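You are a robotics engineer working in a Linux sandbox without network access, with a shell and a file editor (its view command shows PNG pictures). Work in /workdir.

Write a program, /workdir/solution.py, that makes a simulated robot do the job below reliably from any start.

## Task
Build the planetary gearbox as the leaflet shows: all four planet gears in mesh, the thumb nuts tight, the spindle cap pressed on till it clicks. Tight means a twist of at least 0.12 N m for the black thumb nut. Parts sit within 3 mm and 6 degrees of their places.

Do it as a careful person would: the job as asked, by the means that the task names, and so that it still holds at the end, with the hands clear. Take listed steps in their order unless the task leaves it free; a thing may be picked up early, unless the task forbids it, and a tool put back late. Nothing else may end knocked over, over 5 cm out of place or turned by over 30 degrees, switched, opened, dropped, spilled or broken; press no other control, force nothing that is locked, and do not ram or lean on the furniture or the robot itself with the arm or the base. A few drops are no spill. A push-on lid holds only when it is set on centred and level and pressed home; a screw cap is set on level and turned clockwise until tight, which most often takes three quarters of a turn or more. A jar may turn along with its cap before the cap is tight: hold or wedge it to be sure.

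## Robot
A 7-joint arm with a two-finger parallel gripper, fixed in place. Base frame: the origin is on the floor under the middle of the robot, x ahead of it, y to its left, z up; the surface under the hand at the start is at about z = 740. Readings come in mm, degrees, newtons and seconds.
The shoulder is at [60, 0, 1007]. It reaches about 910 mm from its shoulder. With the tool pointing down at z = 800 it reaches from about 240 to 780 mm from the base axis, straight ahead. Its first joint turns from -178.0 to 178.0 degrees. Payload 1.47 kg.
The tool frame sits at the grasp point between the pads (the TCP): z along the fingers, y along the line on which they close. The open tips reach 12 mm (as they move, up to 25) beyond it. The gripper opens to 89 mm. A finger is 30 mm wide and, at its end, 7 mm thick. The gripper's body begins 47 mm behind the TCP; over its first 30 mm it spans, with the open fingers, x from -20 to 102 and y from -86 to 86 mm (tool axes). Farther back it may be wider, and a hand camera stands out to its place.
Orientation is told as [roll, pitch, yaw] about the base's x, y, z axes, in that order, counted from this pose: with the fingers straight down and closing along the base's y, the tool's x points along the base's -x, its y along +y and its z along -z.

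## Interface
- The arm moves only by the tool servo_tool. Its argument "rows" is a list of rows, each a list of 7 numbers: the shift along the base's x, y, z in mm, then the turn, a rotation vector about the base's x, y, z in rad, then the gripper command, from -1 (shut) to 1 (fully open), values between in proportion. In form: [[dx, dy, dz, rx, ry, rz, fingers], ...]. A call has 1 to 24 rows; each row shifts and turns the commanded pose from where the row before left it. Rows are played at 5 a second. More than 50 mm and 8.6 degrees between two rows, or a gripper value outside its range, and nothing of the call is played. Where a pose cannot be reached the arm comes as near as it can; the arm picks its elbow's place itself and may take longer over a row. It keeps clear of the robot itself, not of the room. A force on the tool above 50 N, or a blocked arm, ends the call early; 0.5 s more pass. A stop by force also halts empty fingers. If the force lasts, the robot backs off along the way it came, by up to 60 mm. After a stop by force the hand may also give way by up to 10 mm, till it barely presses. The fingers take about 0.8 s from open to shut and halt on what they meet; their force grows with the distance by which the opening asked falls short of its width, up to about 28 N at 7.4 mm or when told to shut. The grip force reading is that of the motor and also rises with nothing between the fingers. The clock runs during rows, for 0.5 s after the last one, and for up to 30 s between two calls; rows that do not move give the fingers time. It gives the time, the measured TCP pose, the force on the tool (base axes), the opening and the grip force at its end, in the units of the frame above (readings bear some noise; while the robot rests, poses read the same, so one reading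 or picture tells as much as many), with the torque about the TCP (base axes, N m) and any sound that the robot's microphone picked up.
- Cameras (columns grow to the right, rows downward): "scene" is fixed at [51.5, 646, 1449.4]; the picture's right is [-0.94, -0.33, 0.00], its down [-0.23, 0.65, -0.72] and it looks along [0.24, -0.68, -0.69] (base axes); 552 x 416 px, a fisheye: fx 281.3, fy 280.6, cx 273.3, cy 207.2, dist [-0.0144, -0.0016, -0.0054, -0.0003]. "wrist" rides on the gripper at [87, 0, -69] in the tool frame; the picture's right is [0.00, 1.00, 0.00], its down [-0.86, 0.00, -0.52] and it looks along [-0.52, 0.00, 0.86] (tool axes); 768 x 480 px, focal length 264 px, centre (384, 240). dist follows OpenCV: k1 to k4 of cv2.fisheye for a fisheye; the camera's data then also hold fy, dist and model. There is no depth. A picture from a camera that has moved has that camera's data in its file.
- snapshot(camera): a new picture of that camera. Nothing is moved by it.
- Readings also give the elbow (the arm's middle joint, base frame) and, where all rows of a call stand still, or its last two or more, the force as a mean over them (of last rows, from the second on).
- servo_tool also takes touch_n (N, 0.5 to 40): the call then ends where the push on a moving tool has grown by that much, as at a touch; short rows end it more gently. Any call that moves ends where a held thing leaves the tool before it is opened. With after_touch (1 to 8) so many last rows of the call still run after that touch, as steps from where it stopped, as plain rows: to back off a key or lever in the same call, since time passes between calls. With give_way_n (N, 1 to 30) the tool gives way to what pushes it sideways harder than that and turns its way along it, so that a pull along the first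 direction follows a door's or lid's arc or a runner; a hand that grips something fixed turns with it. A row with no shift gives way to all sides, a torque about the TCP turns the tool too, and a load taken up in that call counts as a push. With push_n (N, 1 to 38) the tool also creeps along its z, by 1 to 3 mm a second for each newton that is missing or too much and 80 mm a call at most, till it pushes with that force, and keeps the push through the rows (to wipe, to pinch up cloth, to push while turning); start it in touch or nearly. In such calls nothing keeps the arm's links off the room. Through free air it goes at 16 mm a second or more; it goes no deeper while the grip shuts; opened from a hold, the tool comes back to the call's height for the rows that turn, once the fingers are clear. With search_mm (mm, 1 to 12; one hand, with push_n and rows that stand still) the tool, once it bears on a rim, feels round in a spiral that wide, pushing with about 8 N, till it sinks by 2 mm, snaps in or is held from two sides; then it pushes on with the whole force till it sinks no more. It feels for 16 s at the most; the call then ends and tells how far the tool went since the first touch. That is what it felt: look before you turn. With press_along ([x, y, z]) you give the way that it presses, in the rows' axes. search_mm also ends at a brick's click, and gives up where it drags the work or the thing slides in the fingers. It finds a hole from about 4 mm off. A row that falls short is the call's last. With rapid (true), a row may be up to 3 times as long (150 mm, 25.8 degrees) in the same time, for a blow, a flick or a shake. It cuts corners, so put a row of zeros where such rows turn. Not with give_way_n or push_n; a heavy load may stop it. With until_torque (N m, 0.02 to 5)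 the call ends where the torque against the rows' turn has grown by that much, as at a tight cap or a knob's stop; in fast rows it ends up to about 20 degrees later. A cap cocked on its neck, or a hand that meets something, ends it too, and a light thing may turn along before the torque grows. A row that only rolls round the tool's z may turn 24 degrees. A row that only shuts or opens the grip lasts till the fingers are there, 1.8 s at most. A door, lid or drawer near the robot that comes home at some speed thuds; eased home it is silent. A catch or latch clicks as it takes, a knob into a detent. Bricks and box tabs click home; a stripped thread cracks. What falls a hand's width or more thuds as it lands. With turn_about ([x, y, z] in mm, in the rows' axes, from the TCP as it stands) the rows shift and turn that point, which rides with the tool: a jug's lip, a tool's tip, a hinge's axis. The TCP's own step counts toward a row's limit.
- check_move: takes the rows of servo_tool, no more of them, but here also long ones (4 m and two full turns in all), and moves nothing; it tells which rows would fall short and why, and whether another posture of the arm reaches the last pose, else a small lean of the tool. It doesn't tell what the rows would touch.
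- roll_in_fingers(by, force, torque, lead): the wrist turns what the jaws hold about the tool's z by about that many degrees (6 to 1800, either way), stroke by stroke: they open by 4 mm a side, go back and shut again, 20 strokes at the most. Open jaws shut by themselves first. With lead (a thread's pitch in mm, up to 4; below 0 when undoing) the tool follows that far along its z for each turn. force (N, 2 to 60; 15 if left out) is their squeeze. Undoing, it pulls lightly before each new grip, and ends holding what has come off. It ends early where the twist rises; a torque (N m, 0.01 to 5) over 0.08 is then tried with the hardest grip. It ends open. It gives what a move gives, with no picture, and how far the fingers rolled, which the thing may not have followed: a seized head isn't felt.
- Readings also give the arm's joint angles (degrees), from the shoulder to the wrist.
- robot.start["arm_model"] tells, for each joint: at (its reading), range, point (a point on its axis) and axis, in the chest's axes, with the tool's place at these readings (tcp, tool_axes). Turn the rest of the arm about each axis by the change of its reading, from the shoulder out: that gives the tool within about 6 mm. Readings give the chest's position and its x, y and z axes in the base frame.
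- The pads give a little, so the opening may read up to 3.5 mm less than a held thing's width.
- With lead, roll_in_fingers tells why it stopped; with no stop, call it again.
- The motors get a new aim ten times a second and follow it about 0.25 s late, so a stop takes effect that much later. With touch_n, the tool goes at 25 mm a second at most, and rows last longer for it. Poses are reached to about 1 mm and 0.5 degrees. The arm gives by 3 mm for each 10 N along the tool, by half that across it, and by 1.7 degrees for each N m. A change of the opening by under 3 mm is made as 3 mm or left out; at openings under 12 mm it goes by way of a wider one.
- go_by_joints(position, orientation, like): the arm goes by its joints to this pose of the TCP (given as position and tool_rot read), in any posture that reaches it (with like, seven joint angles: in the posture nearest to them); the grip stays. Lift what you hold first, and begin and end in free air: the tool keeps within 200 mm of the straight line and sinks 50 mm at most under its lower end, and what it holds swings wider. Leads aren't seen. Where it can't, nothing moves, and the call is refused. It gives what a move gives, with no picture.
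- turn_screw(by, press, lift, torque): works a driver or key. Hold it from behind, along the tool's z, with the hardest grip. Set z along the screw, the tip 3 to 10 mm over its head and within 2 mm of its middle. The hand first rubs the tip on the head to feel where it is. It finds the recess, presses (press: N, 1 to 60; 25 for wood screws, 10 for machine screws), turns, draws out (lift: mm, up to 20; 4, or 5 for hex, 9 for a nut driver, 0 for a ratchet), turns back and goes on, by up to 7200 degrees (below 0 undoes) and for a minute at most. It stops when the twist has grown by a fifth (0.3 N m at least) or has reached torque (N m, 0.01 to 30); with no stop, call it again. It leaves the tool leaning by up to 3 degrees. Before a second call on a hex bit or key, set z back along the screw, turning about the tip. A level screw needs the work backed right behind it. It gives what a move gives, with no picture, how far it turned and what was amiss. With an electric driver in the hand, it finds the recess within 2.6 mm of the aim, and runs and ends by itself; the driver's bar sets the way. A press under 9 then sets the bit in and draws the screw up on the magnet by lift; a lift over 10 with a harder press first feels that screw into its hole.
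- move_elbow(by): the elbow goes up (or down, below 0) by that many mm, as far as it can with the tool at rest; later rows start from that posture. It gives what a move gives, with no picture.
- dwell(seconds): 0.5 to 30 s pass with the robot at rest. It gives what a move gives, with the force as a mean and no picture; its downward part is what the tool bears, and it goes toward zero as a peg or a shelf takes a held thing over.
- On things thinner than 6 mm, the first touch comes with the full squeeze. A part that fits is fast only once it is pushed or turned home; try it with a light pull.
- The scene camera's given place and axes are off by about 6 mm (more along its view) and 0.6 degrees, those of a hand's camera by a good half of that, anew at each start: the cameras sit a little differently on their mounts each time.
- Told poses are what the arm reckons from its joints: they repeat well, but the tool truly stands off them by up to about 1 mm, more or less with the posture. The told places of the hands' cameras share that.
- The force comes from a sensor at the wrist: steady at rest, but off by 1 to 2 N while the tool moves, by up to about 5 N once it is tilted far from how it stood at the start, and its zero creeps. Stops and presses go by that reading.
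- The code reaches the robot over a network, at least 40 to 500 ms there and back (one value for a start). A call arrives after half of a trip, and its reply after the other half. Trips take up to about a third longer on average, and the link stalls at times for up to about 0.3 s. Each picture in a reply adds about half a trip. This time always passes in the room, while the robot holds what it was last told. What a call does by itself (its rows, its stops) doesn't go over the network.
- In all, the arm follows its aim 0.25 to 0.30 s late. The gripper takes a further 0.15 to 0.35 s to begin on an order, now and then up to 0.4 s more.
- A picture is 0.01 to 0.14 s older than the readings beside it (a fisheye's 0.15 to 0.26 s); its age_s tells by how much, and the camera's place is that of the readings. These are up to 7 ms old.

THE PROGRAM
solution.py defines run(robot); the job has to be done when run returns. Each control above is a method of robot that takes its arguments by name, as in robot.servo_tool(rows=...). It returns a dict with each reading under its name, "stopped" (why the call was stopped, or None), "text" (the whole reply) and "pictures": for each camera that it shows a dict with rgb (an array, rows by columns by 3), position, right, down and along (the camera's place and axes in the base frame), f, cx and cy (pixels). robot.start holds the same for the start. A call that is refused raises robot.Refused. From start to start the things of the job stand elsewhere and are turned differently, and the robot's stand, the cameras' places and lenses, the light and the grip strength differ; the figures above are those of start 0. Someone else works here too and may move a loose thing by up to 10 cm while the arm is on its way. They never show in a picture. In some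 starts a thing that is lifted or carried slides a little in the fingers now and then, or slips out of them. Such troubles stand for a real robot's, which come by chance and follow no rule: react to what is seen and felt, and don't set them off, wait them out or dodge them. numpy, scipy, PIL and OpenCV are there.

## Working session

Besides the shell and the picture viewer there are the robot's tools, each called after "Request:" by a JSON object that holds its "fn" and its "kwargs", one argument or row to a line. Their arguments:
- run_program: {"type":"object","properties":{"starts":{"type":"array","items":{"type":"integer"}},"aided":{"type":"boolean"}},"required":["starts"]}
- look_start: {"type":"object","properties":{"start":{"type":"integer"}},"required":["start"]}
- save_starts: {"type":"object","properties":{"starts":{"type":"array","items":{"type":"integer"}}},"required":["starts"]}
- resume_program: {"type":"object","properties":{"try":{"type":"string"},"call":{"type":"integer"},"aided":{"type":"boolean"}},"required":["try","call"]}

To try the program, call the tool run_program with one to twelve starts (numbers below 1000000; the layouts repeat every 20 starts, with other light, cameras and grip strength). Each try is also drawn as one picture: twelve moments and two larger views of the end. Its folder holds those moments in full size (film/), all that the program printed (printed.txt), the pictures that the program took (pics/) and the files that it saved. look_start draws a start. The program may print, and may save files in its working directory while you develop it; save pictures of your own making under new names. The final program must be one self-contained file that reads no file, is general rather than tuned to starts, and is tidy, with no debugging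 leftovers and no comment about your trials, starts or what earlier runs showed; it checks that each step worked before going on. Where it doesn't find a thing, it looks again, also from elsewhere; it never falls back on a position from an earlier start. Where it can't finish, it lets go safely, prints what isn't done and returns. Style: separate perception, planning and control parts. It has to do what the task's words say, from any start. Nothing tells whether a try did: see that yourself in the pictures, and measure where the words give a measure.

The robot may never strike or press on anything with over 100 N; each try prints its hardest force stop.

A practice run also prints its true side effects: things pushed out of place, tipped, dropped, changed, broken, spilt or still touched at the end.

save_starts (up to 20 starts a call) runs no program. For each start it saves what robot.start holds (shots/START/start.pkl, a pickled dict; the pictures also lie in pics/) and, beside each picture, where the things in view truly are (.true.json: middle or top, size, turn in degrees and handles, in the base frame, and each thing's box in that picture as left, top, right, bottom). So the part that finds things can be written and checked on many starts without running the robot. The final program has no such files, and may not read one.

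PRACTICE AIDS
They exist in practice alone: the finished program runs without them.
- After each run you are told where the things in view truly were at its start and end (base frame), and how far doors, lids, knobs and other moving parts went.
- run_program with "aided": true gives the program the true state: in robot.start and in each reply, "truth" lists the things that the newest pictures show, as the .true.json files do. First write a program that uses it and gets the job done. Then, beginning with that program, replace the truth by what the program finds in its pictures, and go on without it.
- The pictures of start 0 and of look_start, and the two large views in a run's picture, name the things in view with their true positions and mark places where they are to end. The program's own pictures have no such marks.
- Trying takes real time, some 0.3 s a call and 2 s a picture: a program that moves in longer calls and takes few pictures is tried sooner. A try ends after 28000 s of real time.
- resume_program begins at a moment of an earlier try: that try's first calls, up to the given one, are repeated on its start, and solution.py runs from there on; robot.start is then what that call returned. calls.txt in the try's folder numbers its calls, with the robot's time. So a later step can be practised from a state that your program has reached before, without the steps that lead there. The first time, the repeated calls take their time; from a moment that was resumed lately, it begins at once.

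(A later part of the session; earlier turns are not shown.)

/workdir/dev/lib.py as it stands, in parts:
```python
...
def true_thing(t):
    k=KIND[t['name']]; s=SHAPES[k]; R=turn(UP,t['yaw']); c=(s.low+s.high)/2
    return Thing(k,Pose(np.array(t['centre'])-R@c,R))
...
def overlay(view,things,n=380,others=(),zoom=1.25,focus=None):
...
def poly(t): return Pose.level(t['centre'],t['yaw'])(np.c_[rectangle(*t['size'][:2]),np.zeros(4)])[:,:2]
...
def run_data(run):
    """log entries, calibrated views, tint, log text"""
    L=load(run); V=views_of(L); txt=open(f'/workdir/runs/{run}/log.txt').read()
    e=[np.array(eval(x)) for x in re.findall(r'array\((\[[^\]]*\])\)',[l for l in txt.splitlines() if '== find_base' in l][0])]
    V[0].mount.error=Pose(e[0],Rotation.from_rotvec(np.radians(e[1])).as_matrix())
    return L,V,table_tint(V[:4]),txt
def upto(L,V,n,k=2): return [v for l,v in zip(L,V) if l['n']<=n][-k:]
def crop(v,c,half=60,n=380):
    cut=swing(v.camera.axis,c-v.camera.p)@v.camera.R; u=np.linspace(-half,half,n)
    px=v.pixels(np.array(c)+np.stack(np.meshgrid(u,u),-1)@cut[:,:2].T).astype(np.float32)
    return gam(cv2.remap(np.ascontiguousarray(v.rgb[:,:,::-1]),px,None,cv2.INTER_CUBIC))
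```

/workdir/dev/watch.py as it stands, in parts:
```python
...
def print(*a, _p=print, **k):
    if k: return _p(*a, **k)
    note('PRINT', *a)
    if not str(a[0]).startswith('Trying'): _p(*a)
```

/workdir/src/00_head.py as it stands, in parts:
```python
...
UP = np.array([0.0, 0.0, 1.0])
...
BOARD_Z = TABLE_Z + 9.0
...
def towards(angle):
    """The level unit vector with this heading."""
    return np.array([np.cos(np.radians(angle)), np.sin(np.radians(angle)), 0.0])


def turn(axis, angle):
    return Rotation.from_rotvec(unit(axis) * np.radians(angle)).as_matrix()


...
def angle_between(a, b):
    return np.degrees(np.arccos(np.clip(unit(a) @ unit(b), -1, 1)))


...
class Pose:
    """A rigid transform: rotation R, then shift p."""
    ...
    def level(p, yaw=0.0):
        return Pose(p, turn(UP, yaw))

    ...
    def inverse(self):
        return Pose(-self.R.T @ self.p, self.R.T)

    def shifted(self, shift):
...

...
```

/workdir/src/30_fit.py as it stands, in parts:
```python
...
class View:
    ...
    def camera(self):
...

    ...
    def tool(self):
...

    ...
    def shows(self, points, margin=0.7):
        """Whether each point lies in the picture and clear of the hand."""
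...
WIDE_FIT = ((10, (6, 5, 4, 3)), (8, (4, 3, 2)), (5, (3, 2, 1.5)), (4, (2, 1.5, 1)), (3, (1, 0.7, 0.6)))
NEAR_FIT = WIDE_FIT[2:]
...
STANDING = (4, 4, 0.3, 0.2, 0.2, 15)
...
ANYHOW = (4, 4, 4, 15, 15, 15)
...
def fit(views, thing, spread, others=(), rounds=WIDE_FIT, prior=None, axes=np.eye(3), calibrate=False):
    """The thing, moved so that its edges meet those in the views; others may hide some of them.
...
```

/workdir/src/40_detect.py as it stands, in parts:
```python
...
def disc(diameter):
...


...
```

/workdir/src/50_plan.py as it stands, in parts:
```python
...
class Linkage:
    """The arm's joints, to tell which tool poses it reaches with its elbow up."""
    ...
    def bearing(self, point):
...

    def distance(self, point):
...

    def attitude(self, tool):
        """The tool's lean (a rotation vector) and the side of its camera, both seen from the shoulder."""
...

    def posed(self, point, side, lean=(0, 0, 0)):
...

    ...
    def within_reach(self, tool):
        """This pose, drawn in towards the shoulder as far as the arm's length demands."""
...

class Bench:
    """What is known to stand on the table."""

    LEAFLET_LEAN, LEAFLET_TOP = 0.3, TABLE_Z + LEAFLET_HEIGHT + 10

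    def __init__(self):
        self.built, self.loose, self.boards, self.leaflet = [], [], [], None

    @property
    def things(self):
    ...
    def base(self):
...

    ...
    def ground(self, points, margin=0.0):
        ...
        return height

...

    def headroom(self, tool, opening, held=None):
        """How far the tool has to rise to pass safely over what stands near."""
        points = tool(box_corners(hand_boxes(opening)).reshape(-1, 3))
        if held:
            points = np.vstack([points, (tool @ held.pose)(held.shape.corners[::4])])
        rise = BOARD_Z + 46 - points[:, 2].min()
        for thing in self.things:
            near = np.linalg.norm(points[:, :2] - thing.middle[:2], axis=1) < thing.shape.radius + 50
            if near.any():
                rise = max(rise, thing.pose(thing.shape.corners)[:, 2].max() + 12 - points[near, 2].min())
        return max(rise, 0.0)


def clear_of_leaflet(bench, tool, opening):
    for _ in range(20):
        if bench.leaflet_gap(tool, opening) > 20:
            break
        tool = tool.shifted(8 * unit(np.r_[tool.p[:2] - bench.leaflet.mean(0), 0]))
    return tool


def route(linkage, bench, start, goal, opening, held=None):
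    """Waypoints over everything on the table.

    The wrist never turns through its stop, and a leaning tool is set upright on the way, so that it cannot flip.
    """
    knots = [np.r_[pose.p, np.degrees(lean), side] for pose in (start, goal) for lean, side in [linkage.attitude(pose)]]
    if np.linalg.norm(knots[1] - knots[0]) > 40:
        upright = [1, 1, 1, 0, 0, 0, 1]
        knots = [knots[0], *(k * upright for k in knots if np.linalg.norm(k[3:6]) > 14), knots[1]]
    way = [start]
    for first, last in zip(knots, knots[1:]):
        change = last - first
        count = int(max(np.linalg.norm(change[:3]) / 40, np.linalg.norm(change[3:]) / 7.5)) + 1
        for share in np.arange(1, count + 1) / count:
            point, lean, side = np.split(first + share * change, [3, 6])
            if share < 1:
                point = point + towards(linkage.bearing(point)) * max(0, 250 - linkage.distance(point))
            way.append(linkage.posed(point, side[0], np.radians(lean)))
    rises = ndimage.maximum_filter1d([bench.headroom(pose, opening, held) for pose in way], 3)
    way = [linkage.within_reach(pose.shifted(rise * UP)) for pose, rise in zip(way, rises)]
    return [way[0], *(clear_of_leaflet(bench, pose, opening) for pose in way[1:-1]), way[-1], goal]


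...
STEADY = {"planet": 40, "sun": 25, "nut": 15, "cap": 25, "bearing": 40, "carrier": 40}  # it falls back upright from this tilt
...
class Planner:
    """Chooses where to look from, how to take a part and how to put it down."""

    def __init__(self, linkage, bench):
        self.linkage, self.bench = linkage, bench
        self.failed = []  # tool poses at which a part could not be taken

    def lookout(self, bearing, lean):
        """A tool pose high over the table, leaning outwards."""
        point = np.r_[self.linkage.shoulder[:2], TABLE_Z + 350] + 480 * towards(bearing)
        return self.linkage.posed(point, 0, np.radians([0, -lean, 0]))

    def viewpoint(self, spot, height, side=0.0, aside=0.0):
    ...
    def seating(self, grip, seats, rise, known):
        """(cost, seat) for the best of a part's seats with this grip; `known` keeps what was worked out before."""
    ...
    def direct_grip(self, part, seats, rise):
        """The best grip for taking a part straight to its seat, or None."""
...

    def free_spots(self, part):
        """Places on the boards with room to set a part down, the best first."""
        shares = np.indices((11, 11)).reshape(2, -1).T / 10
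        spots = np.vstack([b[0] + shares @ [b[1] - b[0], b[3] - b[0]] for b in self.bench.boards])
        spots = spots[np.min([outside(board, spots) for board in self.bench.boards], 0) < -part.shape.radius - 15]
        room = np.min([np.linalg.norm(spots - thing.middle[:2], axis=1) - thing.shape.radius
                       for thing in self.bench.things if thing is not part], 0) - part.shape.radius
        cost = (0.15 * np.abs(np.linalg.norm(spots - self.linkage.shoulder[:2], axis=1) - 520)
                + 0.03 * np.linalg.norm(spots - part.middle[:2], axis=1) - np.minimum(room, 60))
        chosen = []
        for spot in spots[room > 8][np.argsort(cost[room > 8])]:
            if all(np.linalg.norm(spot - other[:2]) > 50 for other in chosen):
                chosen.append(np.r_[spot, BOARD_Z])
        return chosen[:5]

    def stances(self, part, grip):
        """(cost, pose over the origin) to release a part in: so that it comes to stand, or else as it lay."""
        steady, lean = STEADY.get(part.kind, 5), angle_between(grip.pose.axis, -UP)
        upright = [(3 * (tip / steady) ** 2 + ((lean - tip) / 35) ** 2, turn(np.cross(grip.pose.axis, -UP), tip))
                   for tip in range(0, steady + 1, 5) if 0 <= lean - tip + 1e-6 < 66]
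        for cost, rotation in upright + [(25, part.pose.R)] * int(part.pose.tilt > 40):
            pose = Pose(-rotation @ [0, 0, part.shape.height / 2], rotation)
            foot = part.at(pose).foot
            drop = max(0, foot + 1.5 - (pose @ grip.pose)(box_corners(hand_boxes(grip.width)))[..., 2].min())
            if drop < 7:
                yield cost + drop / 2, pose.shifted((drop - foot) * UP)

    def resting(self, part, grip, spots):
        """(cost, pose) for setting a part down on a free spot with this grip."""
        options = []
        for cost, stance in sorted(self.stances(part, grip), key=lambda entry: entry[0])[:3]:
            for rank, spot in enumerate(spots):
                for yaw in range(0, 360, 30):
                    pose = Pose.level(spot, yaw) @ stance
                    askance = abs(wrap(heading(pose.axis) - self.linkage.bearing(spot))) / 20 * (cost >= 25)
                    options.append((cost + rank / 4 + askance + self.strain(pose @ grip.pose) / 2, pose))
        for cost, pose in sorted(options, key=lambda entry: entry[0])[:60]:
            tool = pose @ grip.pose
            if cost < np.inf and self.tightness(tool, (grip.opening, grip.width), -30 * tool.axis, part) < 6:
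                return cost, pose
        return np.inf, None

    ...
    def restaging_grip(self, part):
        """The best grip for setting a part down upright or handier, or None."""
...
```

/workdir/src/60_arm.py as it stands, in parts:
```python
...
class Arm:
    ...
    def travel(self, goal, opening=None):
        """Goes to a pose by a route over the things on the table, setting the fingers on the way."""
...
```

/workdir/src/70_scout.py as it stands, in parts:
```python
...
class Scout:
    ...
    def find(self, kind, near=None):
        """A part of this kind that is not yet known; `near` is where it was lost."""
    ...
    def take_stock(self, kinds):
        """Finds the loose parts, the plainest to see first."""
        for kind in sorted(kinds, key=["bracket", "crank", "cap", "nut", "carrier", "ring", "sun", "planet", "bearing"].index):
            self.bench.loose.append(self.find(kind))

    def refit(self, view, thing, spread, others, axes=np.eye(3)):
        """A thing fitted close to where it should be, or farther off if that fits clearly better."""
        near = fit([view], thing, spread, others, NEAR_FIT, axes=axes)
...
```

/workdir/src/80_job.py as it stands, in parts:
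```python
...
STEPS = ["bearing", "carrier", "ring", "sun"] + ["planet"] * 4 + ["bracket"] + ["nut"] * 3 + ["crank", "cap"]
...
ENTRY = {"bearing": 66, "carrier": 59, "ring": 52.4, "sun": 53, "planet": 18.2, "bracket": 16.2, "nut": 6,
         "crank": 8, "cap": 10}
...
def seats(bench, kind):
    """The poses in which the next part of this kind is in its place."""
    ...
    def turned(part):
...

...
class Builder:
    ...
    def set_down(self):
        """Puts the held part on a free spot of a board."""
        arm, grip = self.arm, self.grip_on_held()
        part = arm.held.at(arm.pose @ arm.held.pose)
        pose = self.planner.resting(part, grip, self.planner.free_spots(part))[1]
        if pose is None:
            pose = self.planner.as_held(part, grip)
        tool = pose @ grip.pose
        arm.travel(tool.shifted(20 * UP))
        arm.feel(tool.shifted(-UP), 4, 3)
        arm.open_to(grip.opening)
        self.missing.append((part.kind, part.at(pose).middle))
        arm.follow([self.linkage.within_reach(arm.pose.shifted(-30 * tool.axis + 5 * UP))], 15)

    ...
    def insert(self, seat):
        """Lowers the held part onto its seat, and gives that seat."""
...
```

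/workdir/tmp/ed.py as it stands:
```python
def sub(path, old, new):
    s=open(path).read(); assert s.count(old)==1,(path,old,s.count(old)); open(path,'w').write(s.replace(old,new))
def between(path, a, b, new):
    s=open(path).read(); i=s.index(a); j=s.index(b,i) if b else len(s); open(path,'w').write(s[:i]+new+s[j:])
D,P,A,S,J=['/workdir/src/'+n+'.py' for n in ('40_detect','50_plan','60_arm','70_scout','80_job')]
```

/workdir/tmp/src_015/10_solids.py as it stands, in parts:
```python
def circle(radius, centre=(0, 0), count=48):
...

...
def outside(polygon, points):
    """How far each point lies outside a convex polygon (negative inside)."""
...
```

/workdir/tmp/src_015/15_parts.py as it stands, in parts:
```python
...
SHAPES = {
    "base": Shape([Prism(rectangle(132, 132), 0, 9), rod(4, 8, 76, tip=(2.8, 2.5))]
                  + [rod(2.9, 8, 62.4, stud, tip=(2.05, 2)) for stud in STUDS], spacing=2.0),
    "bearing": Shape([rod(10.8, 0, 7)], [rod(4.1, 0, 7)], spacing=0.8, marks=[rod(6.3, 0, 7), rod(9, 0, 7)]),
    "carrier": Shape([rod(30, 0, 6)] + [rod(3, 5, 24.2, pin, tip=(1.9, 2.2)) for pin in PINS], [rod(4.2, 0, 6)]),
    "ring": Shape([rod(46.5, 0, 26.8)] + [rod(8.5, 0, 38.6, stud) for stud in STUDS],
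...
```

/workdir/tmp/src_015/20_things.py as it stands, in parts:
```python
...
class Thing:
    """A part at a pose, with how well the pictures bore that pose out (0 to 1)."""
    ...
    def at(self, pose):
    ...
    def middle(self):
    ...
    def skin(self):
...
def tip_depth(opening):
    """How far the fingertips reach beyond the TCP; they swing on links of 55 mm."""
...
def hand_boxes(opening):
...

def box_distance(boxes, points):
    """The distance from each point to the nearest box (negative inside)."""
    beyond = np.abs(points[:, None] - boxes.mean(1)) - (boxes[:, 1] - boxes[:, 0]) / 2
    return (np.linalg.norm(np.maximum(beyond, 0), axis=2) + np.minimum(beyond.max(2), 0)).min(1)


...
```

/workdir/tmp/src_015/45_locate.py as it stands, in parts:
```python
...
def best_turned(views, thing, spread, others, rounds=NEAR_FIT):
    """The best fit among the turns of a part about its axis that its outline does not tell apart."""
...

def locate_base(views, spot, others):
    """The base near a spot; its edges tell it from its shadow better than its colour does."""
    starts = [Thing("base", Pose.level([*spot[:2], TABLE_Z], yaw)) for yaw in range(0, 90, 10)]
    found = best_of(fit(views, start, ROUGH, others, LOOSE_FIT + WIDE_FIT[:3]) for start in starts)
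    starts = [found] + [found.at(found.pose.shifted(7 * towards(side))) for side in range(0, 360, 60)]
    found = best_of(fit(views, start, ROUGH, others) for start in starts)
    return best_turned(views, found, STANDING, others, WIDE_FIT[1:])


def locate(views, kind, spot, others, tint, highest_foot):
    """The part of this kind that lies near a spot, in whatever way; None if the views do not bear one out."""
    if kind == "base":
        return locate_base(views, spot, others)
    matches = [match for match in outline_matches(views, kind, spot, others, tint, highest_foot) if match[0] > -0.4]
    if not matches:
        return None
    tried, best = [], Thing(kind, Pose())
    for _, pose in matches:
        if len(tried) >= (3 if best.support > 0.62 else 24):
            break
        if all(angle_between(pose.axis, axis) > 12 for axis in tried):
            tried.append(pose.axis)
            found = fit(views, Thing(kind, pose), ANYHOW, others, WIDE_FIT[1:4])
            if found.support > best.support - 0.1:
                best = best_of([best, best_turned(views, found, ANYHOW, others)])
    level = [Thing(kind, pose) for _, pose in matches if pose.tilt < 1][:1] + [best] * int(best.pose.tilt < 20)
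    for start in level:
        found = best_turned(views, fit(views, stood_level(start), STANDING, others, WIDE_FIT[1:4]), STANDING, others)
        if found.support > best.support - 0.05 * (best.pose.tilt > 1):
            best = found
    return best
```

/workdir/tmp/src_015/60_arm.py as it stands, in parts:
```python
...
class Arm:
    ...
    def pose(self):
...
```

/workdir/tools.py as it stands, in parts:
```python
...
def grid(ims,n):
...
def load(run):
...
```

```bash
cd /workdir; cat > tmp/t25.py <<'E'
exec(open('/workdir/dev/lib.py').read())
L,V,tint,txt=run_data('017_start86')
ims=[]
first=[int(m) for m in re.findall(r'#(\d+)\] == inspect \(cap',txt)]
pos=[np.array(m.split(),float) for m in re.findall(r'== inspect \(cap.*<cap p\[([^\]]*)\]',txt)]
for n,p in list(zip(first,pos))[:4]:
    W=upto(L,V,n)
    up=fit(W,Thing('cap',Pose(p)),ANYHOW,(),WIDE_FIT[1:])
    dn=fit(W,Thing('cap',Pose(p+15*UP,turn([1,0,0],180))),ANYHOW,(),WIDE_FIT[1:])
    print(n,up.pose.p,round(up.support,2),dn.pose.p,round(dn.pose.tilt),round(dn.support,2))
    for v in W: ims.append(crop(v,p+7*UP,18,240))
    for v in W: ims.append(overlay(v,[dn if n>first[0] else up],240,zoom=1.6))
cv2.imwrite('tmp/a.png',grid(ims,4))
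E
python tmp/t25.py
```

```text
34 [705.22  18.02 751.  ] 0.66 [705.63  18.02 763.54] 178 0.59
478 [630.33 181.54 752.4 ] 0.61 [630.43 181.72 764.76] 179 0.78
511 [359.64 416.04 752.75] 0.61 [359.73 416.22 765.04] 179 0.78
544 [360.81 416.55 752.53] 0.62 [360.84 416.68 764.84] 179 0.79
```

View /workdir/tmp/a.png

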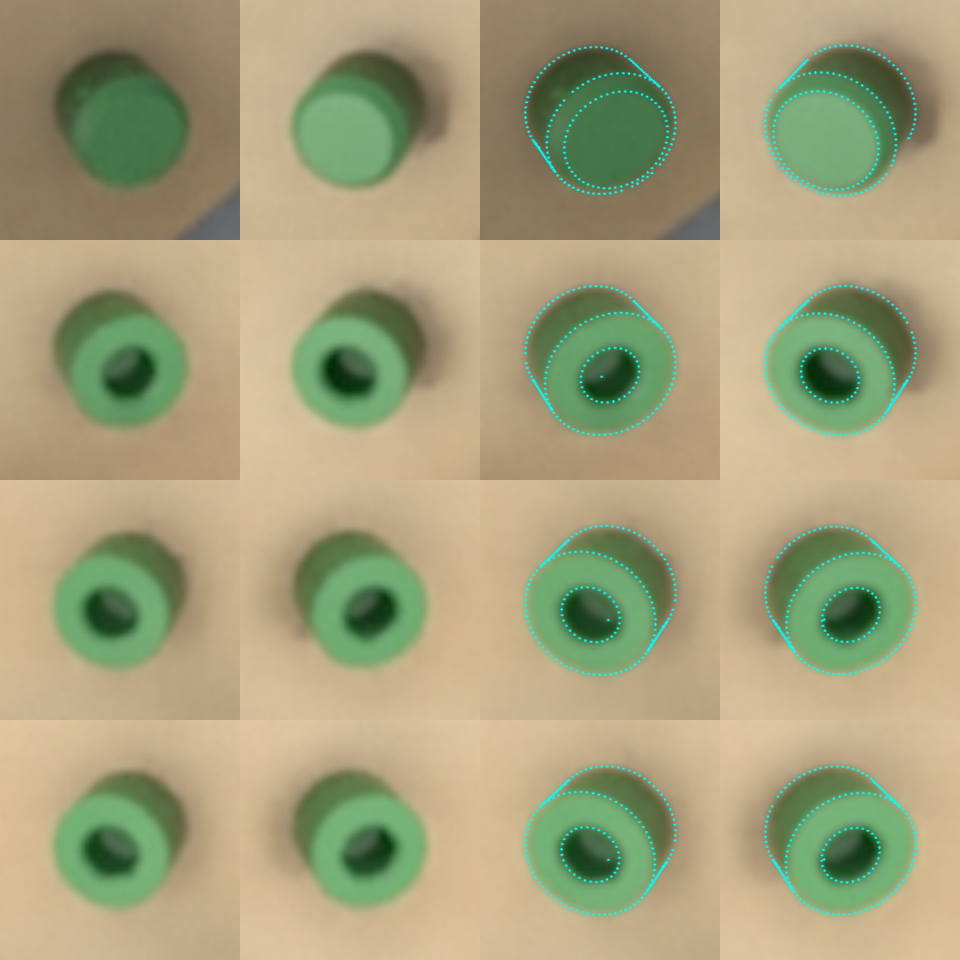

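```bash
cd /workdir; cat > tmp/t26.py <<'E'
exec(open('/workdir/dev/lib.py').read())
from collections import Counter
c=Counter()
for f in glob.glob('shots/*/*/*.true.json')+glob.glob('shots/*/*.true.json'):
    j=json.load(open(f)); j=j if isinstance(j,list) else j.get('things',j)
    for t in j: c[t['name']]+=1
print(c)
ims=[]
for run in ('017_start80','017_start82','017_start92'):
    L,V,tint,txt=run_data(run)
    m=re.search(r'#(\d+)\] == choose \(bearing\) -> \(<bearing p\[([^\]]*)\]',txt); n=int(m[1]); p=np.array(m[2].split(),float); print(p)
    W=[v for l,v in zip(L,V) if l['n']>n and v.shows(p[None],6)[0]]
    W=sorted(W[2:],key=lambda v:np.linalg.norm(v.camera.p-p))[:3]
    n0=int(re.search(r'#(\d+)\] == inspect \(bearing',txt)[1])
    for v in upto(L,V,n0,1)+W:
        ims.append(overlay(v,[Thing('bearing',Pose(p))],240,zoom=2.2))
cv2.imwrite('tmp/a.png',grid(ims,4))
E
python tmp/t26.py
```

```text
Counter({'planet gear': 946, 'black thumb nut': 698, 'gearbox base': 240, 'planet carrier': 240, 'ring gear': 240, 'sun gear': 240, 'top bracket': 240, 'gearbox crank': 240, 'thrust bearing': 228, 'spindle cap': 226, 'cover board': 110, 'gear board': 98, 'gearbox leaflet': 42})
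[289.1  366.67 756.1 ]
[200.56 343.9  756.  ]
[358.12 166.99 755.98]
```

View /workdir/tmp/a.png

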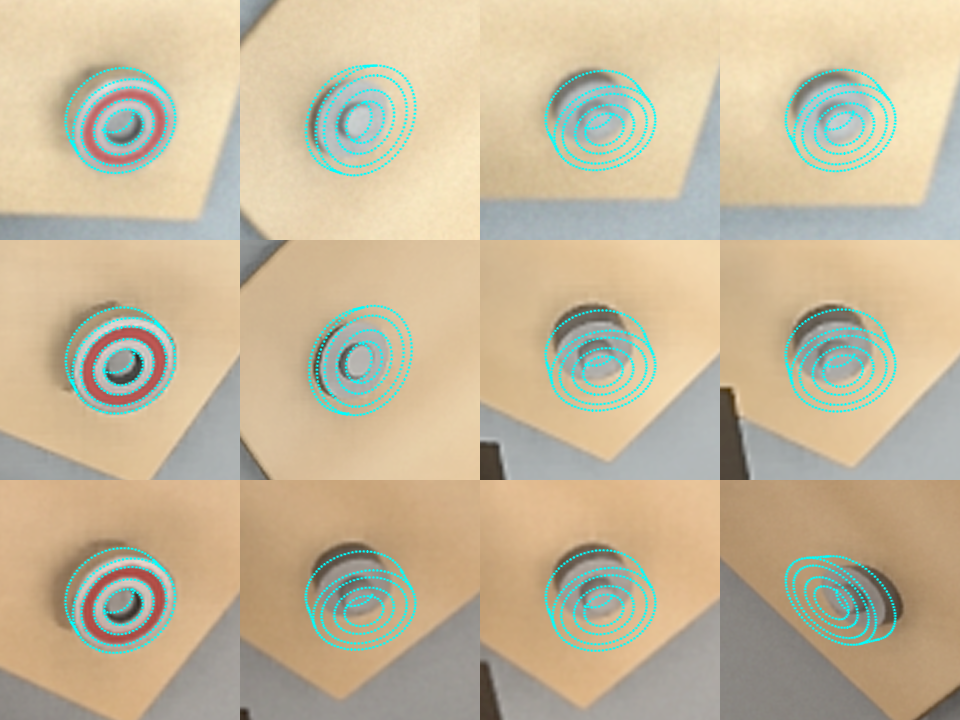

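```bash
cd /workdir; cat tmp/t8.py; cat dev/exp5.py; cp -r src tmp/src_017
```

```text
exec(open('/workdir/dev/lib.py').read())
B=pickle.load(open('tmp/benches.pk','rb'))
for sh in SHAPES.values(): sh.skin
for s in map(int,sys.argv[1:]):
    P,T=B[s]; K=Linkage(pickle.load(open(f'shots/{s}/start.pkl','rb'))); b=Bench(); pl=Planner(K,b)
    b.built=[true_thing(t) for t in T if t['name']=='gearbox base']; b.loose=[Thing(k,Pose(p,R)) for k,p,R in P]; b.boards=[poly(t) for t in T if 'board' in t['name']]
    lf=[poly(t) for t in T if 'leaf' in t['name']]; b.leaflet=lf[0] if lf else None; out=[]
    for kind in STEPS:
        for rep in range(3):
            t0=time.time(); part=min([t for t in b.loose if t.kind==kind],key=lambda t:t.pose.tilt)
            g=pl.direct_grip(part,seats(b,kind),ENTRY[kind]+20); t1=time.time()-t0
            if g:
                c,seat=pl.seating(g,seats(b,kind),ENTRY[kind]+20,{}); tool=part.pose@g.pose; ln,sd=K.attitude(tool); cl=b.clearance(tool,g.opening,part); b.loose.remove(part)
                cs=b.clearance(seat@g.pose,g.width+7); b.built.append(Thing(kind,seat))
                if part.pose.tilt>3 or t1>1.5 or g.cost>1 or min(cl,cs)<1.2: out.append(f"{kind}(t{part.pose.tilt:.0f} gc{g.cost:.1f} ln{np.degrees(np.linalg.norm(ln)):.0f} sd{sd:.0f} cl{cl:.1f}/{cs:.1f} {t1:.1f}s)")
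                break
            t0=time.time(); g=pl.restaging_grip(part)
            if not g: out.append(f'!!{kind} t{part.pose.tilt:.0f} NO GRIP'); b.loose.remove(part); b.built.append(Thing(kind,seats(b,kind)[0])); break
            c,pose=pl.resting(part,g,pl.free_spots(part)); tool=part.pose@g.pose; ln,sd=K.attitude(tool); l2,s2=K.attitude(pose@g.pose)
            out.append(f"RESTAGE {kind}(t{part.pose.tilt:.0f} ln{np.degrees(np.linalg.norm(ln)):.0f} sd{sd:.0f} cl{b.clearance(tool,g.opening,part):.1f} -> tip{pose.tilt:.0f} drop{part.at(pose).foot-BOARD_Z:.1f} ln{np.degrees(l2).round()} sd{s2:.0f} q{K.posture(pose@g.pose).round()} {t1:.1f}+{time.time()-t0:.1f}s)")
            b.loose.remove(part); b.loose.append(flattened(part.at(pose),BOARD_Z) if c<25 else part.at(pose))
    print(s,' '.join(out),flush=True)
def run(robot):
    b = Builder(robot)
    try:
        b.persist(b.scout.survey); b.persist(b.scout.find_base); b.persist(b.take_stock)
        keep = b.bench.built
        for part in [t for t in b.bench.loose if t.pose.tilt > 10]:
            kind = part.kind; spot = part.middle
            def step():
                part = max([t for t in b.bench.loose if t.kind == kind], key=lambda t: t.pose.tilt)
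                if part.pose.tilt < 10: return
                st = [Pose.level(b.bench.base.pose([24, 0, 90]), y) for y in range(0, 360, 30)]
                g = b.planner.direct_grip(part, st, 30); d = bool(g)
                g = g or b.planner.restaging_grip(part); note('== plan', part, _fmt(g), d)
                if not g: raise Defeat('no grip')
                b.take(part, g); b.set_down(); b.tidy_up()
            b.persist(step)
        print('tilts', [round(float(t.pose.tilt)) for t in b.bench.loose])
    except Defeat as e: print('DEFEAT', e)
    b.withdraw()
```

```bash
cd /workdir; python - <<'E'
import sys; sys.path.insert(0,'tmp')
from ed import *
T='/workdir/src/20_things.py'
sub(T,'''def box_distance(boxes, points):''','''def box_points(boxes):
    """Points that fill the boxes, at most 12 mm apart."""
    grids = (np.meshgrid(*(np.linspace(low, high, int((high - low) / 12) + 2) for low, high in box.T)) for box in boxes)
    return np.vstack([np.stack(grid, -1).reshape(-1, 3) for grid in grids])


def box_distance(boxes, points):''')
sub(P,'''class Bench:
''','''class Relief:
    """How high things stand within `margin` of each spot of the table, and at least `floor`."""

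    CELL, CELLS, CORNER = 4.0, 500, np.array([-700.0, -1000.0])

    def __init__(self, things, floor, margin):
        heights = np.full((self.CELLS, self.CELLS), floor, np.float32)
        for thing in things:
            np.maximum.at(heights, self.cells(thing.skin), thing.skin[:, 2])
        self.heights = cv2.dilate(heights, disc(2 * margin / self.CELL))

    def cells(self, points):
        return tuple(np.clip((points[:, :2] - self.CORNER) / self.CELL, 0, self.CELLS - 1).astype(int).T)

    def depths(self, points):
        return self.heights[self.cells(points)] - points[:, 2]


class Bench:
''')
sub(P,'''        self.built, self.loose, self.boards, self.leaflet = [], [], [], None
''','''        self.built, self.loose, self.boards, self.leaflet = [], [], [], None
        self.pedestals = []  # the bearing as it was first found, in place of the pedestal that it leaves behind
''')
between(P,'    def headroom(self','def clear_of_leaflet','''    def headrooms(self, tools, opening, held=None):
        """How far the tool has to rise from each pose to pass over what stands near.

        A part is carried low, so that it does not tumble if it slips; its far ends have room to sag.
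        """
        points = box_points(hand_boxes(opening))
        gaps = np.full(len(points), 8.0 if held else 12.0)
        if held:
            points = np.vstack([points, held.skin])
            gaps = np.r_[gaps, 7 + 0.13 * np.linalg.norm(held.skin[:, :2], axis=1)]
        relief = Relief(self.things + self.pedestals, *((BOARD_Z, 16) if held else (BOARD_Z + 34, 44)))
        return np.array([max((relief.depths(tool(points)) + gaps).max(), 0.0) for tool in tools])

    def headroom(self, tool, opening, held=None):
        return self.headrooms([tool], opening, held)[0]


''')
sub(P,'''np.linalg.norm(change[:3]) / 40,''','''np.linalg.norm(change[:3]) / (16 if held else 40),''')
sub(P,'''ndimage.maximum_filter1d([bench.headroom(pose, opening, held) for pose in way], 3)''','''ndimage.maximum_filter1d(bench.headrooms(way, opening, held), 3)''')
sub(P,'''for thing in self.bench.things if thing is not part], 0)''','''for thing in self.bench.things + self.bench.pedestals if thing is not part], 0)''')
sub(S,'''            self.bench.loose.append(self.find(kind))

''','''            self.bench.loose.append(self.find(kind))
        self.bench.pedestals = [thing for thing in self.bench.loose if thing.kind == "bearing"]

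''')
E
cat > tmp/t27.py <<'E'
exec(open('/workdir/dev/lib.py').read())
B=pickle.load(open('tmp/benches.pk','rb'))
import os
if not os.path.exists('tmp/carries.pk'):
  C=[]
  for s in B:
    P,T=B[s]; K=Linkage(pickle.load(open(f'shots/{s}/start.pkl','rb'))); b=Bench(); pl=Planner(K,b)
    b.built=[true_thing(t) for t in T if t['name']=='gearbox base']; b.loose=[Thing(k,Pose(p,R)) for k,p,R in P]; b.boards=[poly(t) for t in T if 'board' in t['name']]
    b.pedestals=[t for t in b.loose if t.kind=='bearing']
    lf=[poly(t) for t in T if 'leaf' in t['name']]; b.leaflet=lf[0] if lf else None
    dump=lambda ts:[(t.kind,t.pose.p,t.pose.R) for t in ts]
    for kind in STEPS:
        part=min([t for t in b.loose if t.kind==kind],key=lambda t:(t.pose.tilt>3,np.linalg.norm(t.middle-b.base.middle)))
        g=pl.direct_grip(part,seats(b,kind),ENTRY[kind]+20); b.loose.remove(part)
        if g:
            c,seat=pl.seating(g,seats(b,kind),ENTRY[kind]+20,{})
            C.append((s,dump(b.built),dump(b.loose),dump(b.pedestals),b.boards,b.leaflet,dump([part])[0],(g.pose.p,g.pose.R,g.width),(seat.p,seat.R)))
        else: seat=seats(b,kind)[0]
        b.built.append(Thing(kind,seat))
  pickle.dump(C,open('tmp/carries.pk','wb'))
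C=pickle.load(open('tmp/carries.pk','rb')); R={}; ims={}
for s,bu,lo,pe,boards,lf,pa,g,seat in C:
    mk=lambda ts:[Thing(k,Pose(p,R)) for k,p,R in ts]
    K=Linkage(pickle.load(open(f'shots/{s}/start.pkl','rb'))); b=Bench(); b.built,b.loose,b.pedestals,b.boards,b.leaflet=mk(bu),mk(lo),mk(pe),boards,lf
    part=mk([pa])[0]; gp=Pose(g[0],g[1]); held=part.at(gp.inverse()); tool=part.pose@gp; seat=Pose(*seat)
    start=tool.shifted(max(5,b.headroom(tool,g[2],held))*UP); goal=(seat@gp).shifted((828-seat.p[2])*UP)
    t0=time.time(); way=[tool,start]+route(K,b,start,goal,g[2],held); dt=time.time()-t0
    P=np.array([(w@held.pose).p for w in way]); P=np.vstack([np.linspace(a,c,int(np.linalg.norm(c-a))+1,endpoint=False) for a,c in zip(P,P[1:])])
    far=np.linalg.norm(P[:,:2]-b.base.middle[:2],axis=1)>115
    R.setdefault(part.kind,[]).append([len(P),((P[:,2]>772)&far).sum(),((P[:,2]>772)&~far).sum(),dt])
    if s not in ims:
        ims[s]=np.zeros((400,300,3),np.uint8); px=lambda q,c=b.base.middle[:2]: np.int32((np.asarray(q)[...,:2]-c)/2.2+[150,200]); ims[s,'px']=px
        for bd in boards: cv2.polylines(ims[s],[px(bd)],True,(80,120,160))
        for t in b.things+[part]:
            for u in px(t.skin[::3]): cv2.circle(ims[s],tuple(u),0,(110,110,110))
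    if part.shape.radius<20:
        for u,z in zip(ims[s,'px'](P),P[:,2]): cv2.circle(ims[s],tuple(u),0,(0,255,0) if z<772 else (0,0,255))
for k,v in R.items(): print(k,np.mean(v,0))
cv2.imwrite('tmp/a.png',grid([v for k,v in ims.items() if not isinstance(k,tuple)][:8],4))
E
time python tmp/t27.py
```

```text
bearing [222.08  73.5  128.5    0.01]
carrier [230.67  49.17 134.67   0.01]
ring [426.33 264.42 132.67   0.01]
sun [276.18  97.55 126.91   0.01]
planet [326.44 118.93 130.33   0.01]
bracket [355.42 193.   125.75   0.01]
nut [280.82  92.03 126.21   0.01]
crank [256.33  65.67 138.08   0.01]
cap [390.17 167.58 137.17   0.01]
real	4m5.089s
user	4m2.528s
sys	0m0.223s
```

View /workdir/tmp/a.png

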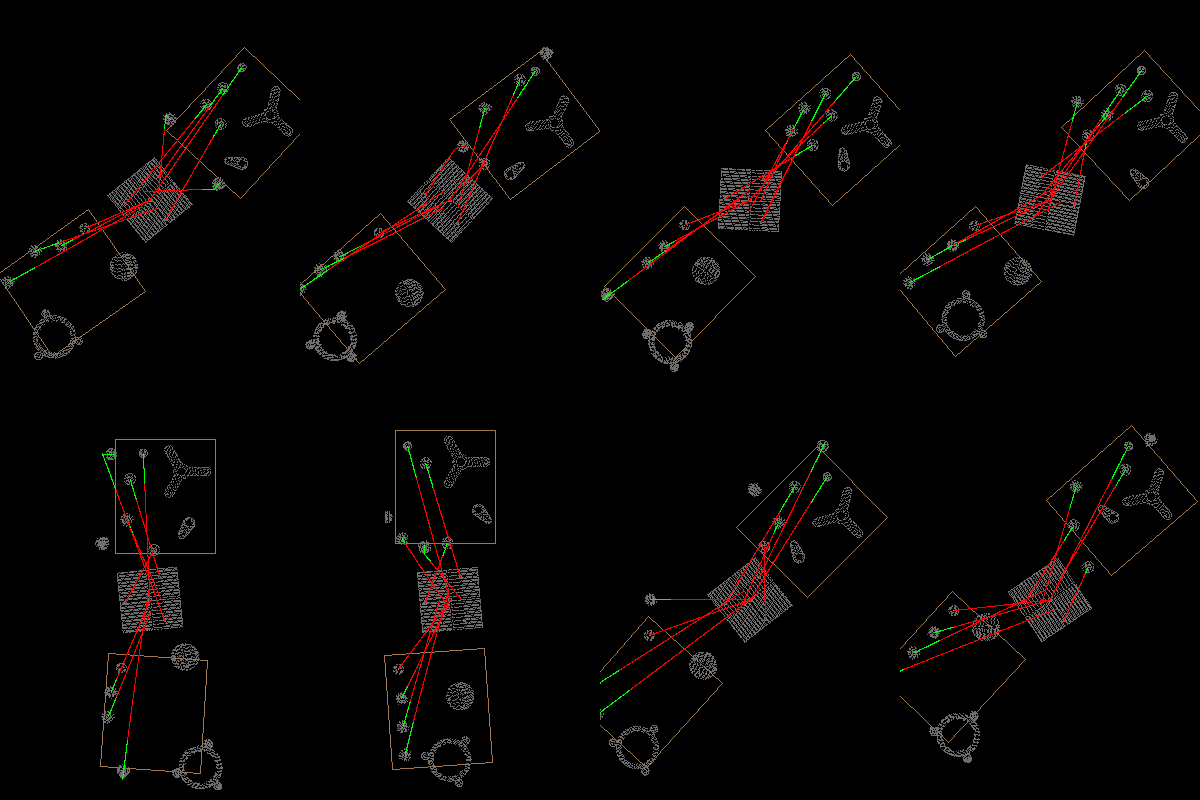

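```bash
cd /workdir; python - <<'E'
import sys; sys.path.insert(0,'tmp')
from ed import *
between(P,'class Relief:','class Bench:','''class Relief:
    """How high things stand within `margin` of each spot of the table, and at least `floor`."""

    CELL, CELLS, CORNER = 4.0, 500, np.array([-700.0, -1000.0])

    def __init__(self, things, floor, margin):
        heights = np.full((self.CELLS, self.CELLS), floor, np.float32)
        for thing in things:
            np.maximum.at(heights, self.cells(thing.skin), thing.skin[:, 2])
        self.heights = cv2.dilate(heights, disc(2 * margin / self.CELL))

    def cells(self, points):
        return tuple(np.moveaxis(np.clip((points[..., :2] - self.CORNER) / self.CELL, 0, self.CELLS - 1).astype(int), -1, 0))

    def at(self, points):
        return self.heights[self.cells(points)]


''')
between(P,'    def headrooms(self','def clear_of_leaflet','''    def safe_heights(self, tools, opening, held=None):
        """For each pose, the lowest height of the tool at which it passes over what stands near.

        A part is carried low, so that it does not tumble if it slips; its far ends have room to sag.
        """
        points = box_points(hand_boxes(opening))
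        gaps = np.full(len(points), 8.0 if held else 12.0)
        if held:
            points = np.vstack([points, held.skin])
            gaps = np.r_[gaps, 7 + 0.13 * np.linalg.norm(held.skin[:, :2], axis=1)]
        relief = Relief(self.things + self.pedestals, *((BOARD_Z, 16) if held else (BOARD_Z + 34, 44)))
        return np.array([(relief.at(tool(points)) + gaps - points @ tool.R[2]).max() for tool in tools])

    def headroom(self, tool, opening, held=None):
        return max(self.safe_heights([tool], opening, held)[0] - tool.p[2], 0.0)

    def hazard(self, spots, radius):
        """How badly a round part would fare if it fell at these spots: on a step, or near the edge of the table."""
        steps = Relief(self.things + self.pedestals, BOARD_Z, radius + 20).at(spots) - BOARD_Z
        rims = np.any([np.abs(outside(board, spots)) < radius for board in self.boards], 0)
        return (0.25 + np.maximum(np.minimum(steps / 10, 1.5), rims)) * np.clip(outside(self.area, spots) / 40 + 3, 1, 5)


''')
between(P,'def route(','class Handle:','''def safest_bend(linkage, bench, start, goal, radius):
    """The spot by way of which a round part is best carried from one spot to another."""
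    middle = (start[:2] + goal[:2]) / 2
    bends = middle + 20 * (np.indices((17, 17)).reshape(2, -1).T - 8)
    reach = np.linalg.norm(bends - linkage.shoulder[:2], axis=1)
    bends = np.vstack([middle, bends[(outside(bench.area, bends) < -20) & (reach > 300) & (reach < 720)]])
    risks = sum(bench.hazard(np.linspace(end[:2], bends, 40), radius).mean(0) * np.linalg.norm(bends - end[:2], axis=1)
                for end in (start, goal))
    return bends[risks.argmin()]


def route(linkage, bench, start, goal, opening, held=None):
    """Waypoints over everything on the table.

    The wrist never turns through its stop, and a leaning tool is set upright on the way, so that it cannot flip.
    """
    first, last = (np.r_[pose.p, np.degrees(lean), side] for pose in (start, goal) for lean, side in [linkage.attitude(pose)])
    upright, knots = np.array([1, 1, 1, 0, 0, 0, 1]), [first, last]
    carried = held is not None and np.linalg.norm((last - first)[:2]) > 40
    if np.linalg.norm(last - first) > 40:
        knots = [first, *(knot * upright for knot in knots if np.linalg.norm(knot[3:6]) > 14), last]
    if carried and held.shape.radius < 20:
        bend = np.r_[safest_bend(linkage, bench, first, last, held.shape.radius), ((first + last) / 2 * upright)[2:]]
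        knots.insert(1 + (np.linalg.norm(first[3:6]) > 14), bend)
    way = [start]
    for first, last in zip(knots, knots[1:]):
        change = last - first
        count = int(max(np.linalg.norm(change[:3]) / (16 if held else 40), np.linalg.norm(change[3:]) / 7.5)) + 1
        for share in np.arange(1, count + 1) / count:
            point, lean, side = np.split(first + share * change, [3, 6])
            if share < 1:
                point = point + towards(linkage.bearing(point)) * max(0, 250 - linkage.distance(point))
            way.append(linkage.posed(point, side[0], np.radians(lean)))
    heights = ndimage.maximum_filter1d(bench.safe_heights(way, opening, held), 3)
    if not carried:
        heights = np.maximum(heights, [pose.p[2] for pose in way])
    way = [linkage.within_reach(Pose([*pose.p[:2], height], pose.R)) for pose, height in zip(way, heights)]
    return [way[0], *(clear_of_leaflet(bench, pose, opening) for pose in way[1:-1]), way[-1], goal]


''')
E
time python tmp/t27.py
```

```text
bearing [268.08   3.75 130.25   0.03]
carrier [242.25  15.83 136.92   0.01]
ring [450.75 173.   137.     0.01]
sun [327.73   0.27 135.73   0.03]
planet [376.72   3.16 137.23   0.03]
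bracket [376.   200.5  125.83   0.01]
nut [339.97   7.79 139.18   0.03]
crank [271.33  19.17 139.25   0.01]
cap [439.25   6.67 158.     0.03]
real	0m5.601s
user	0m5.476s
sys	0m0.171s
```

View /workdir/tmp/a.png

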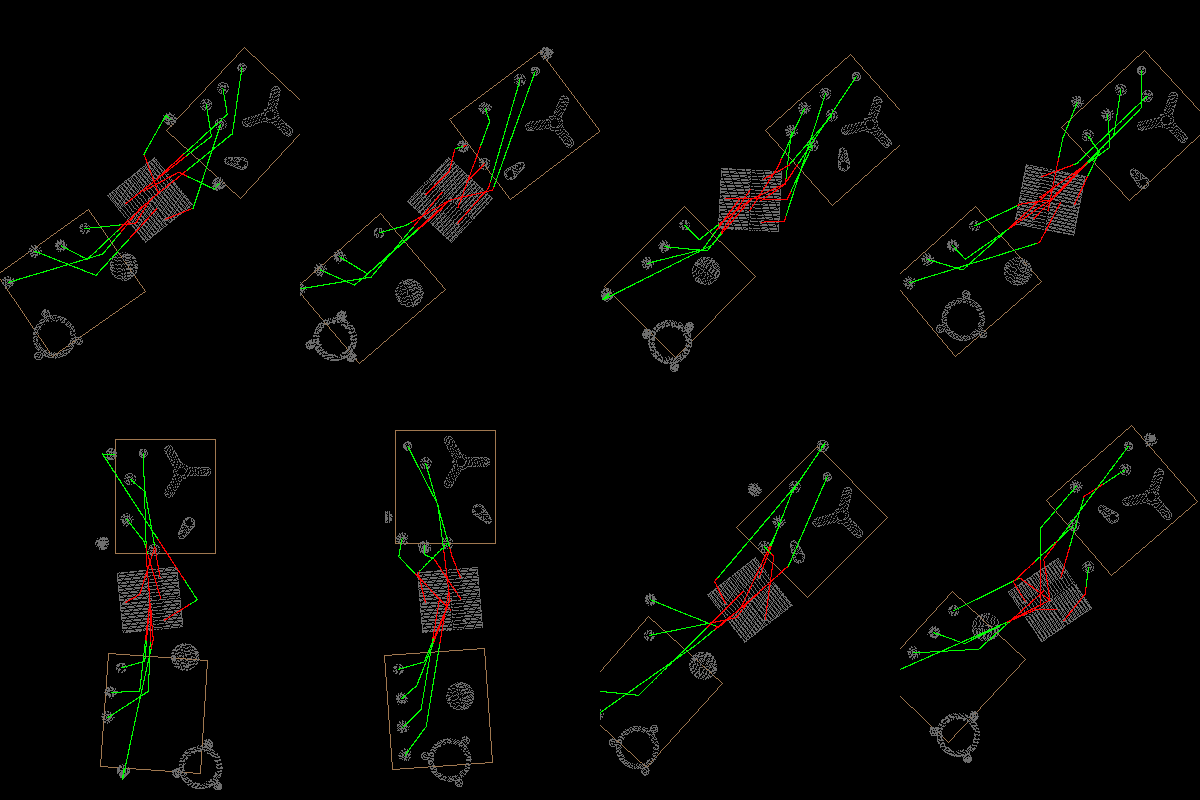

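```bash
cd /workdir; python - <<'E'
import sys; sys.path.insert(0,'tmp')
from ed import *
Lc='/workdir/src/45_locate.py'
between(P,'    def safe_heights(self','    def headroom(self','''    def safe_heights(self, tools, opening, held=None):
        """For each pose, the lowest height of the tool at which it passes over what stands near.

        A part is carried so low that it would just fall clear of the fingers, and not tumble; its far ends may sag.
        """
        points, floor, margin = box_points(hand_boxes(opening)), BOARD_Z + 34, 44
        gaps = np.full(len(points), 8.0 if held else 12.0)
        if held:
            points, margin = np.vstack([points, held.skin]), 16
            floor = BOARD_Z + max(tip_depth(opening) - held.skin[:, 2].min() - 5, 0)
            gaps = np.r_[gaps, 7 + 0.13 * np.linalg.norm(held.skin[:, :2], axis=1)]
        relief = Relief(self.things + self.pedestals, floor, margin)
        return np.array([(relief.at(tool(points)) + gaps - points @ tool.R[2]).max() for tool in tools])

''')
between(P,'    def stances(self','            pose = Pose(-rotation','''    def stances(self, part, grip):
        """(cost, pose over the origin) to release a part in: so that it comes to stand, or else to lie on its side."""
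        steady, lean = STEADY.get(part.kind, 5), angle_between(grip.pose.axis, -UP)
        tips = [(3 * (tip / steady) ** 2, tip) for tip in range(0, steady + 1, 5)]
        tips += [(self.LYING_COST, tip) for tip in (90, 100) if part.pose.tilt > 115]
        options = [(cost + ((lean - tip) / 35) ** 2, turn(np.cross(grip.pose.axis, -UP), tip))
                   for cost, tip in tips if 0 <= lean - tip + 1e-6 < 66]
        for cost, rotation in options + [(self.LYING_COST, part.pose.R)] * int(40 < part.pose.tilt <= 115):
''')
sub(P,'(cost >= 25)','(cost >= self.LYING_COST)')
sub(P,'''how to take a part and how to put it down."""
''','''how to take a part and how to put it down."""

    LYING_COST = 25.0
''')
sub(Lc,'''def locate_base(''','''def right_way_round(views, thing, others):
    """The fit of a small part or that of the part turned over, which has much the same outline."""
    overturned = thing.at(thing.pose @ Pose(thing.shape.height * UP, turn([1, 0, 0], 180)))
    other = best_turned(views, fit(views, overturned, ANYHOW, others, WIDE_FIT[1:4]), ANYHOW, others)
    return max(thing, other, key=lambda found: found.support - 0.07 * found.pose.tilt / 180)


def locate_base(''')
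sub(Lc,'''            best = found
    return best''','''            best = found
    return right_way_round(views, best, others) if best.shape.radius < 20 else best''')
sub(J,'arm.travel(tool.shifted(20 * UP))','arm.travel(tool.shifted(12 * UP))')
E
cat > tmp/t28.py <<'E'
exec(open('/workdir/dev/lib.py').read())
from multiprocessing import Pool
def one(run):
    L,V,tint,txt=run_data(run); out=[]
    for m in re.finditer(r'#(\d+)\] == inspect \((\w+),.*<\w+ p\[([^\]]*)\] yaw(\S+) tilt(\S+) s(\S+)>',txt):
        n,k,p,yaw,tilt,s=int(m[1]),m[2],np.array(m[3].split(),float),float(m[4]),float(m[5]),float(m[6])
        if SHAPES[k].radius>20 or tilt>3: continue
        W=upto(L,V,n); t=fit(W,Thing(k,Pose.level(p,yaw)),STANDING,(),NEAR_FIT)
        o=t.at(t.pose @ Pose(t.shape.height * UP, turn([1, 0, 0], 180)))
        o=best_turned(W, fit(W, o, ANYHOW, (), WIDE_FIT[1:4]), ANYHOW, ())
        out.append((k,round(t.support,2),round(o.support-t.support,2),run[-2:],n))
    return out
runs=[d[5:] for r in sys.argv[1:] for d in sorted(glob.glob(f'runs/{r}_*'))]
with Pool(2) as p: R=sum(p.map(one,runs),[])
for k in ('bearing','sun','planet','nut','cap'):
    r=sorted([x for x in R if x[0]==k],key=lambda x:-x[2]); print(k,len(r),'median',np.median([x[2] for x in r]),[tuple(map(str,x[1:])) for x in r[:(11 if k=='cap' else 4)]])
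E
time python tmp/t28.py 015 017
cat > tmp/t29.py <<'E'
exec(open('/workdir/dev/lib.py').read())
B=pickle.load(open('tmp/benches.pk','rb')); rng=np.random.default_rng(int(sys.argv[1]))
for kind,tilt in [('cap',90),('cap',180),('nut',90),('nut',48),('nut',180),('planet',90),('planet',128),('planet',180),('sun',103),('sun',180),('bearing',90)]:
  out=[]
  for rep in range(3):
    s=int(rng.choice(list(B))); P,T=B[s]; K=Linkage(pickle.load(open(f'shots/{s}/start.pkl','rb'))); b=Bench(); pl=Planner(K,b)
    b.built=[true_thing(t) for t in T if t['name']=='gearbox base']; b.loose=[Thing(k,Pose(p,R)) for k,p,R in P if k in ('crank','bracket','nut')]; b.boards=[poly(t) for t in T if 'board' in t['name']]
    lf=[poly(t) for t in T if 'leaf' in t['name']]; b.leaflet=lf[0] if lf else None
    while True:
        spot=b.base.middle+np.r_[rng.uniform(-200,200,2),0]
        if outside(b.area,spot)<10 and all(np.linalg.norm((t.middle-spot)[:2])>t.shape.radius+25 for t in b.things) and all(abs(outside(x,spot))>22 for x in b.boards): break
    part=Thing(kind,Pose(spot,turn(towards(rng.uniform(0,360)),tilt))); part=part.at(part.pose.shifted((b.ground(spot[None])[0]-part.foot)*UP)); r=''
    for i in range(4):
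        if part.pose.tilt<5: break
        b.loose.append(part); t0=time.time(); g=pl.restaging_grip(part)
        if not g: r+=' NOGRIP'; break
        b.loose.remove(part); c,pose=pl.resting(part,g,pl.free_spots(part)); l2,s2=K.attitude(pose@g.pose)
        r+=f' >t{pose.tilt:.0f}/d{part.at(pose).foot-BOARD_Z:.0f}/l{np.degrees(np.linalg.norm(l2)):.0f}({time.time()-t0:.0f}s)'
        if c<25: break
        if abs(pose.tilt-100)<1: pose=pose.turned(turn(np.cross(pose.axis,UP),10))
        part=part.at(pose); part=part.at(pose.shifted((BOARD_Z-part.foot)*UP))
    out.append(r)
  print(kind,tilt,' |'.join(out),flush=True)
E
time python tmp/t29.py 1
```

```text
bearing 24 median 0.0 [('0.69', '0.01', '45', '79'), ('0.7', '0.01', '86', '84'), ('0.75', '0.01', '89', '88'), ('0.79', '0.0', '41', '78')]
sun 24 median -0.46 [('0.69', '-0.42', '80', '59'), ('0.64', '-0.43', '45', '59'), ('0.75', '-0.43', '58', '59'), ('0.72', '-0.44', '50', '58')]
planet 70 median -0.34 [('0.77', '-0.3', '48', '67'), ('0.77', '-0.31', '47', '67'), ('0.78', '-0.31', '47', '75'), ('0.69', '-0.31', '80', '71')]
nut 67 median -0.24 [('0.66', '-0.21', '89', '43'), ('0.72', '-0.21', '91', '39'), ('0.66', '-0.22', '45', '39'), ('0.73', '-0.22', '53', '43')]
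cap 32 median -0.09 [('0.6', '0.18', '86', '643'), ('0.61', '0.17', '86', '511'), ('0.62', '0.17', '86', '577'), ('0.61', '0.17', '86', '676'), ('0.62', '0.16', '86', '478'), ('0.62', '0.16', '86', '544'), ('0.62', '0.16', '86', '610'), ('0.65', '-0.06', '86', '34'), ('0.73', '-0.07', '58', '436'), ('0.71', '-0.07', '59', '35'), ('0.7', '-0.07', '80', '35')]
cap 90  >t20/d0/l65(2s) | >t20/d0/l65(1s) | NOGRIP
cap 180  NOGRIP | NOGRIP | NOGRIP
nut 90  >t15/d0/l65(1s) | >t15/d0/l65(2s) | >t10/d0/l65(1s)
nut 48  >t5/d0/l35(2s) | >t0/d0/l0(2s) | >t10/d0/l10(2s)
nut 180  NOGRIP | NOGRIP | NOGRIP
planet 90  >t40/d0/l30(1s) | >t40/d0/l30(2s) | >t40/d0/l30(1s)
planet 128  >t40/d3/l60(1s) | >t40/d3/l60(1s) | >t40/d3/l60(1s)
planet 180  >t100/d2/l50(2s) >t40/d0/l30(1s) | >t100/d2/l50(2s) >t40/d0/l30(1s) | >t100/d2/l50(2s) >t40/d0/l30(1s)
sun 103  >t25/d5/l65(1s) | >t25/d5/l65(1s) | >t20/d0/l65(2s)
sun 180  >t100/d0/l50(1s) >t15/d0/l50(2s) | >t100/d0/l50(1s) >t15/d0/l50(2s) | >t100/d0/l50(2s) >t15/d0/l55(2s)
bearing 90  >t40/d0/l45(1s) | >t40/d0/l45(1s) | >t40/d0/l45(1s)
real	0m28.188s
user	0m49.684s
sys	0m1.753s

real	0m50.655s
user	0m50.323s
sys	0m0.068s
```

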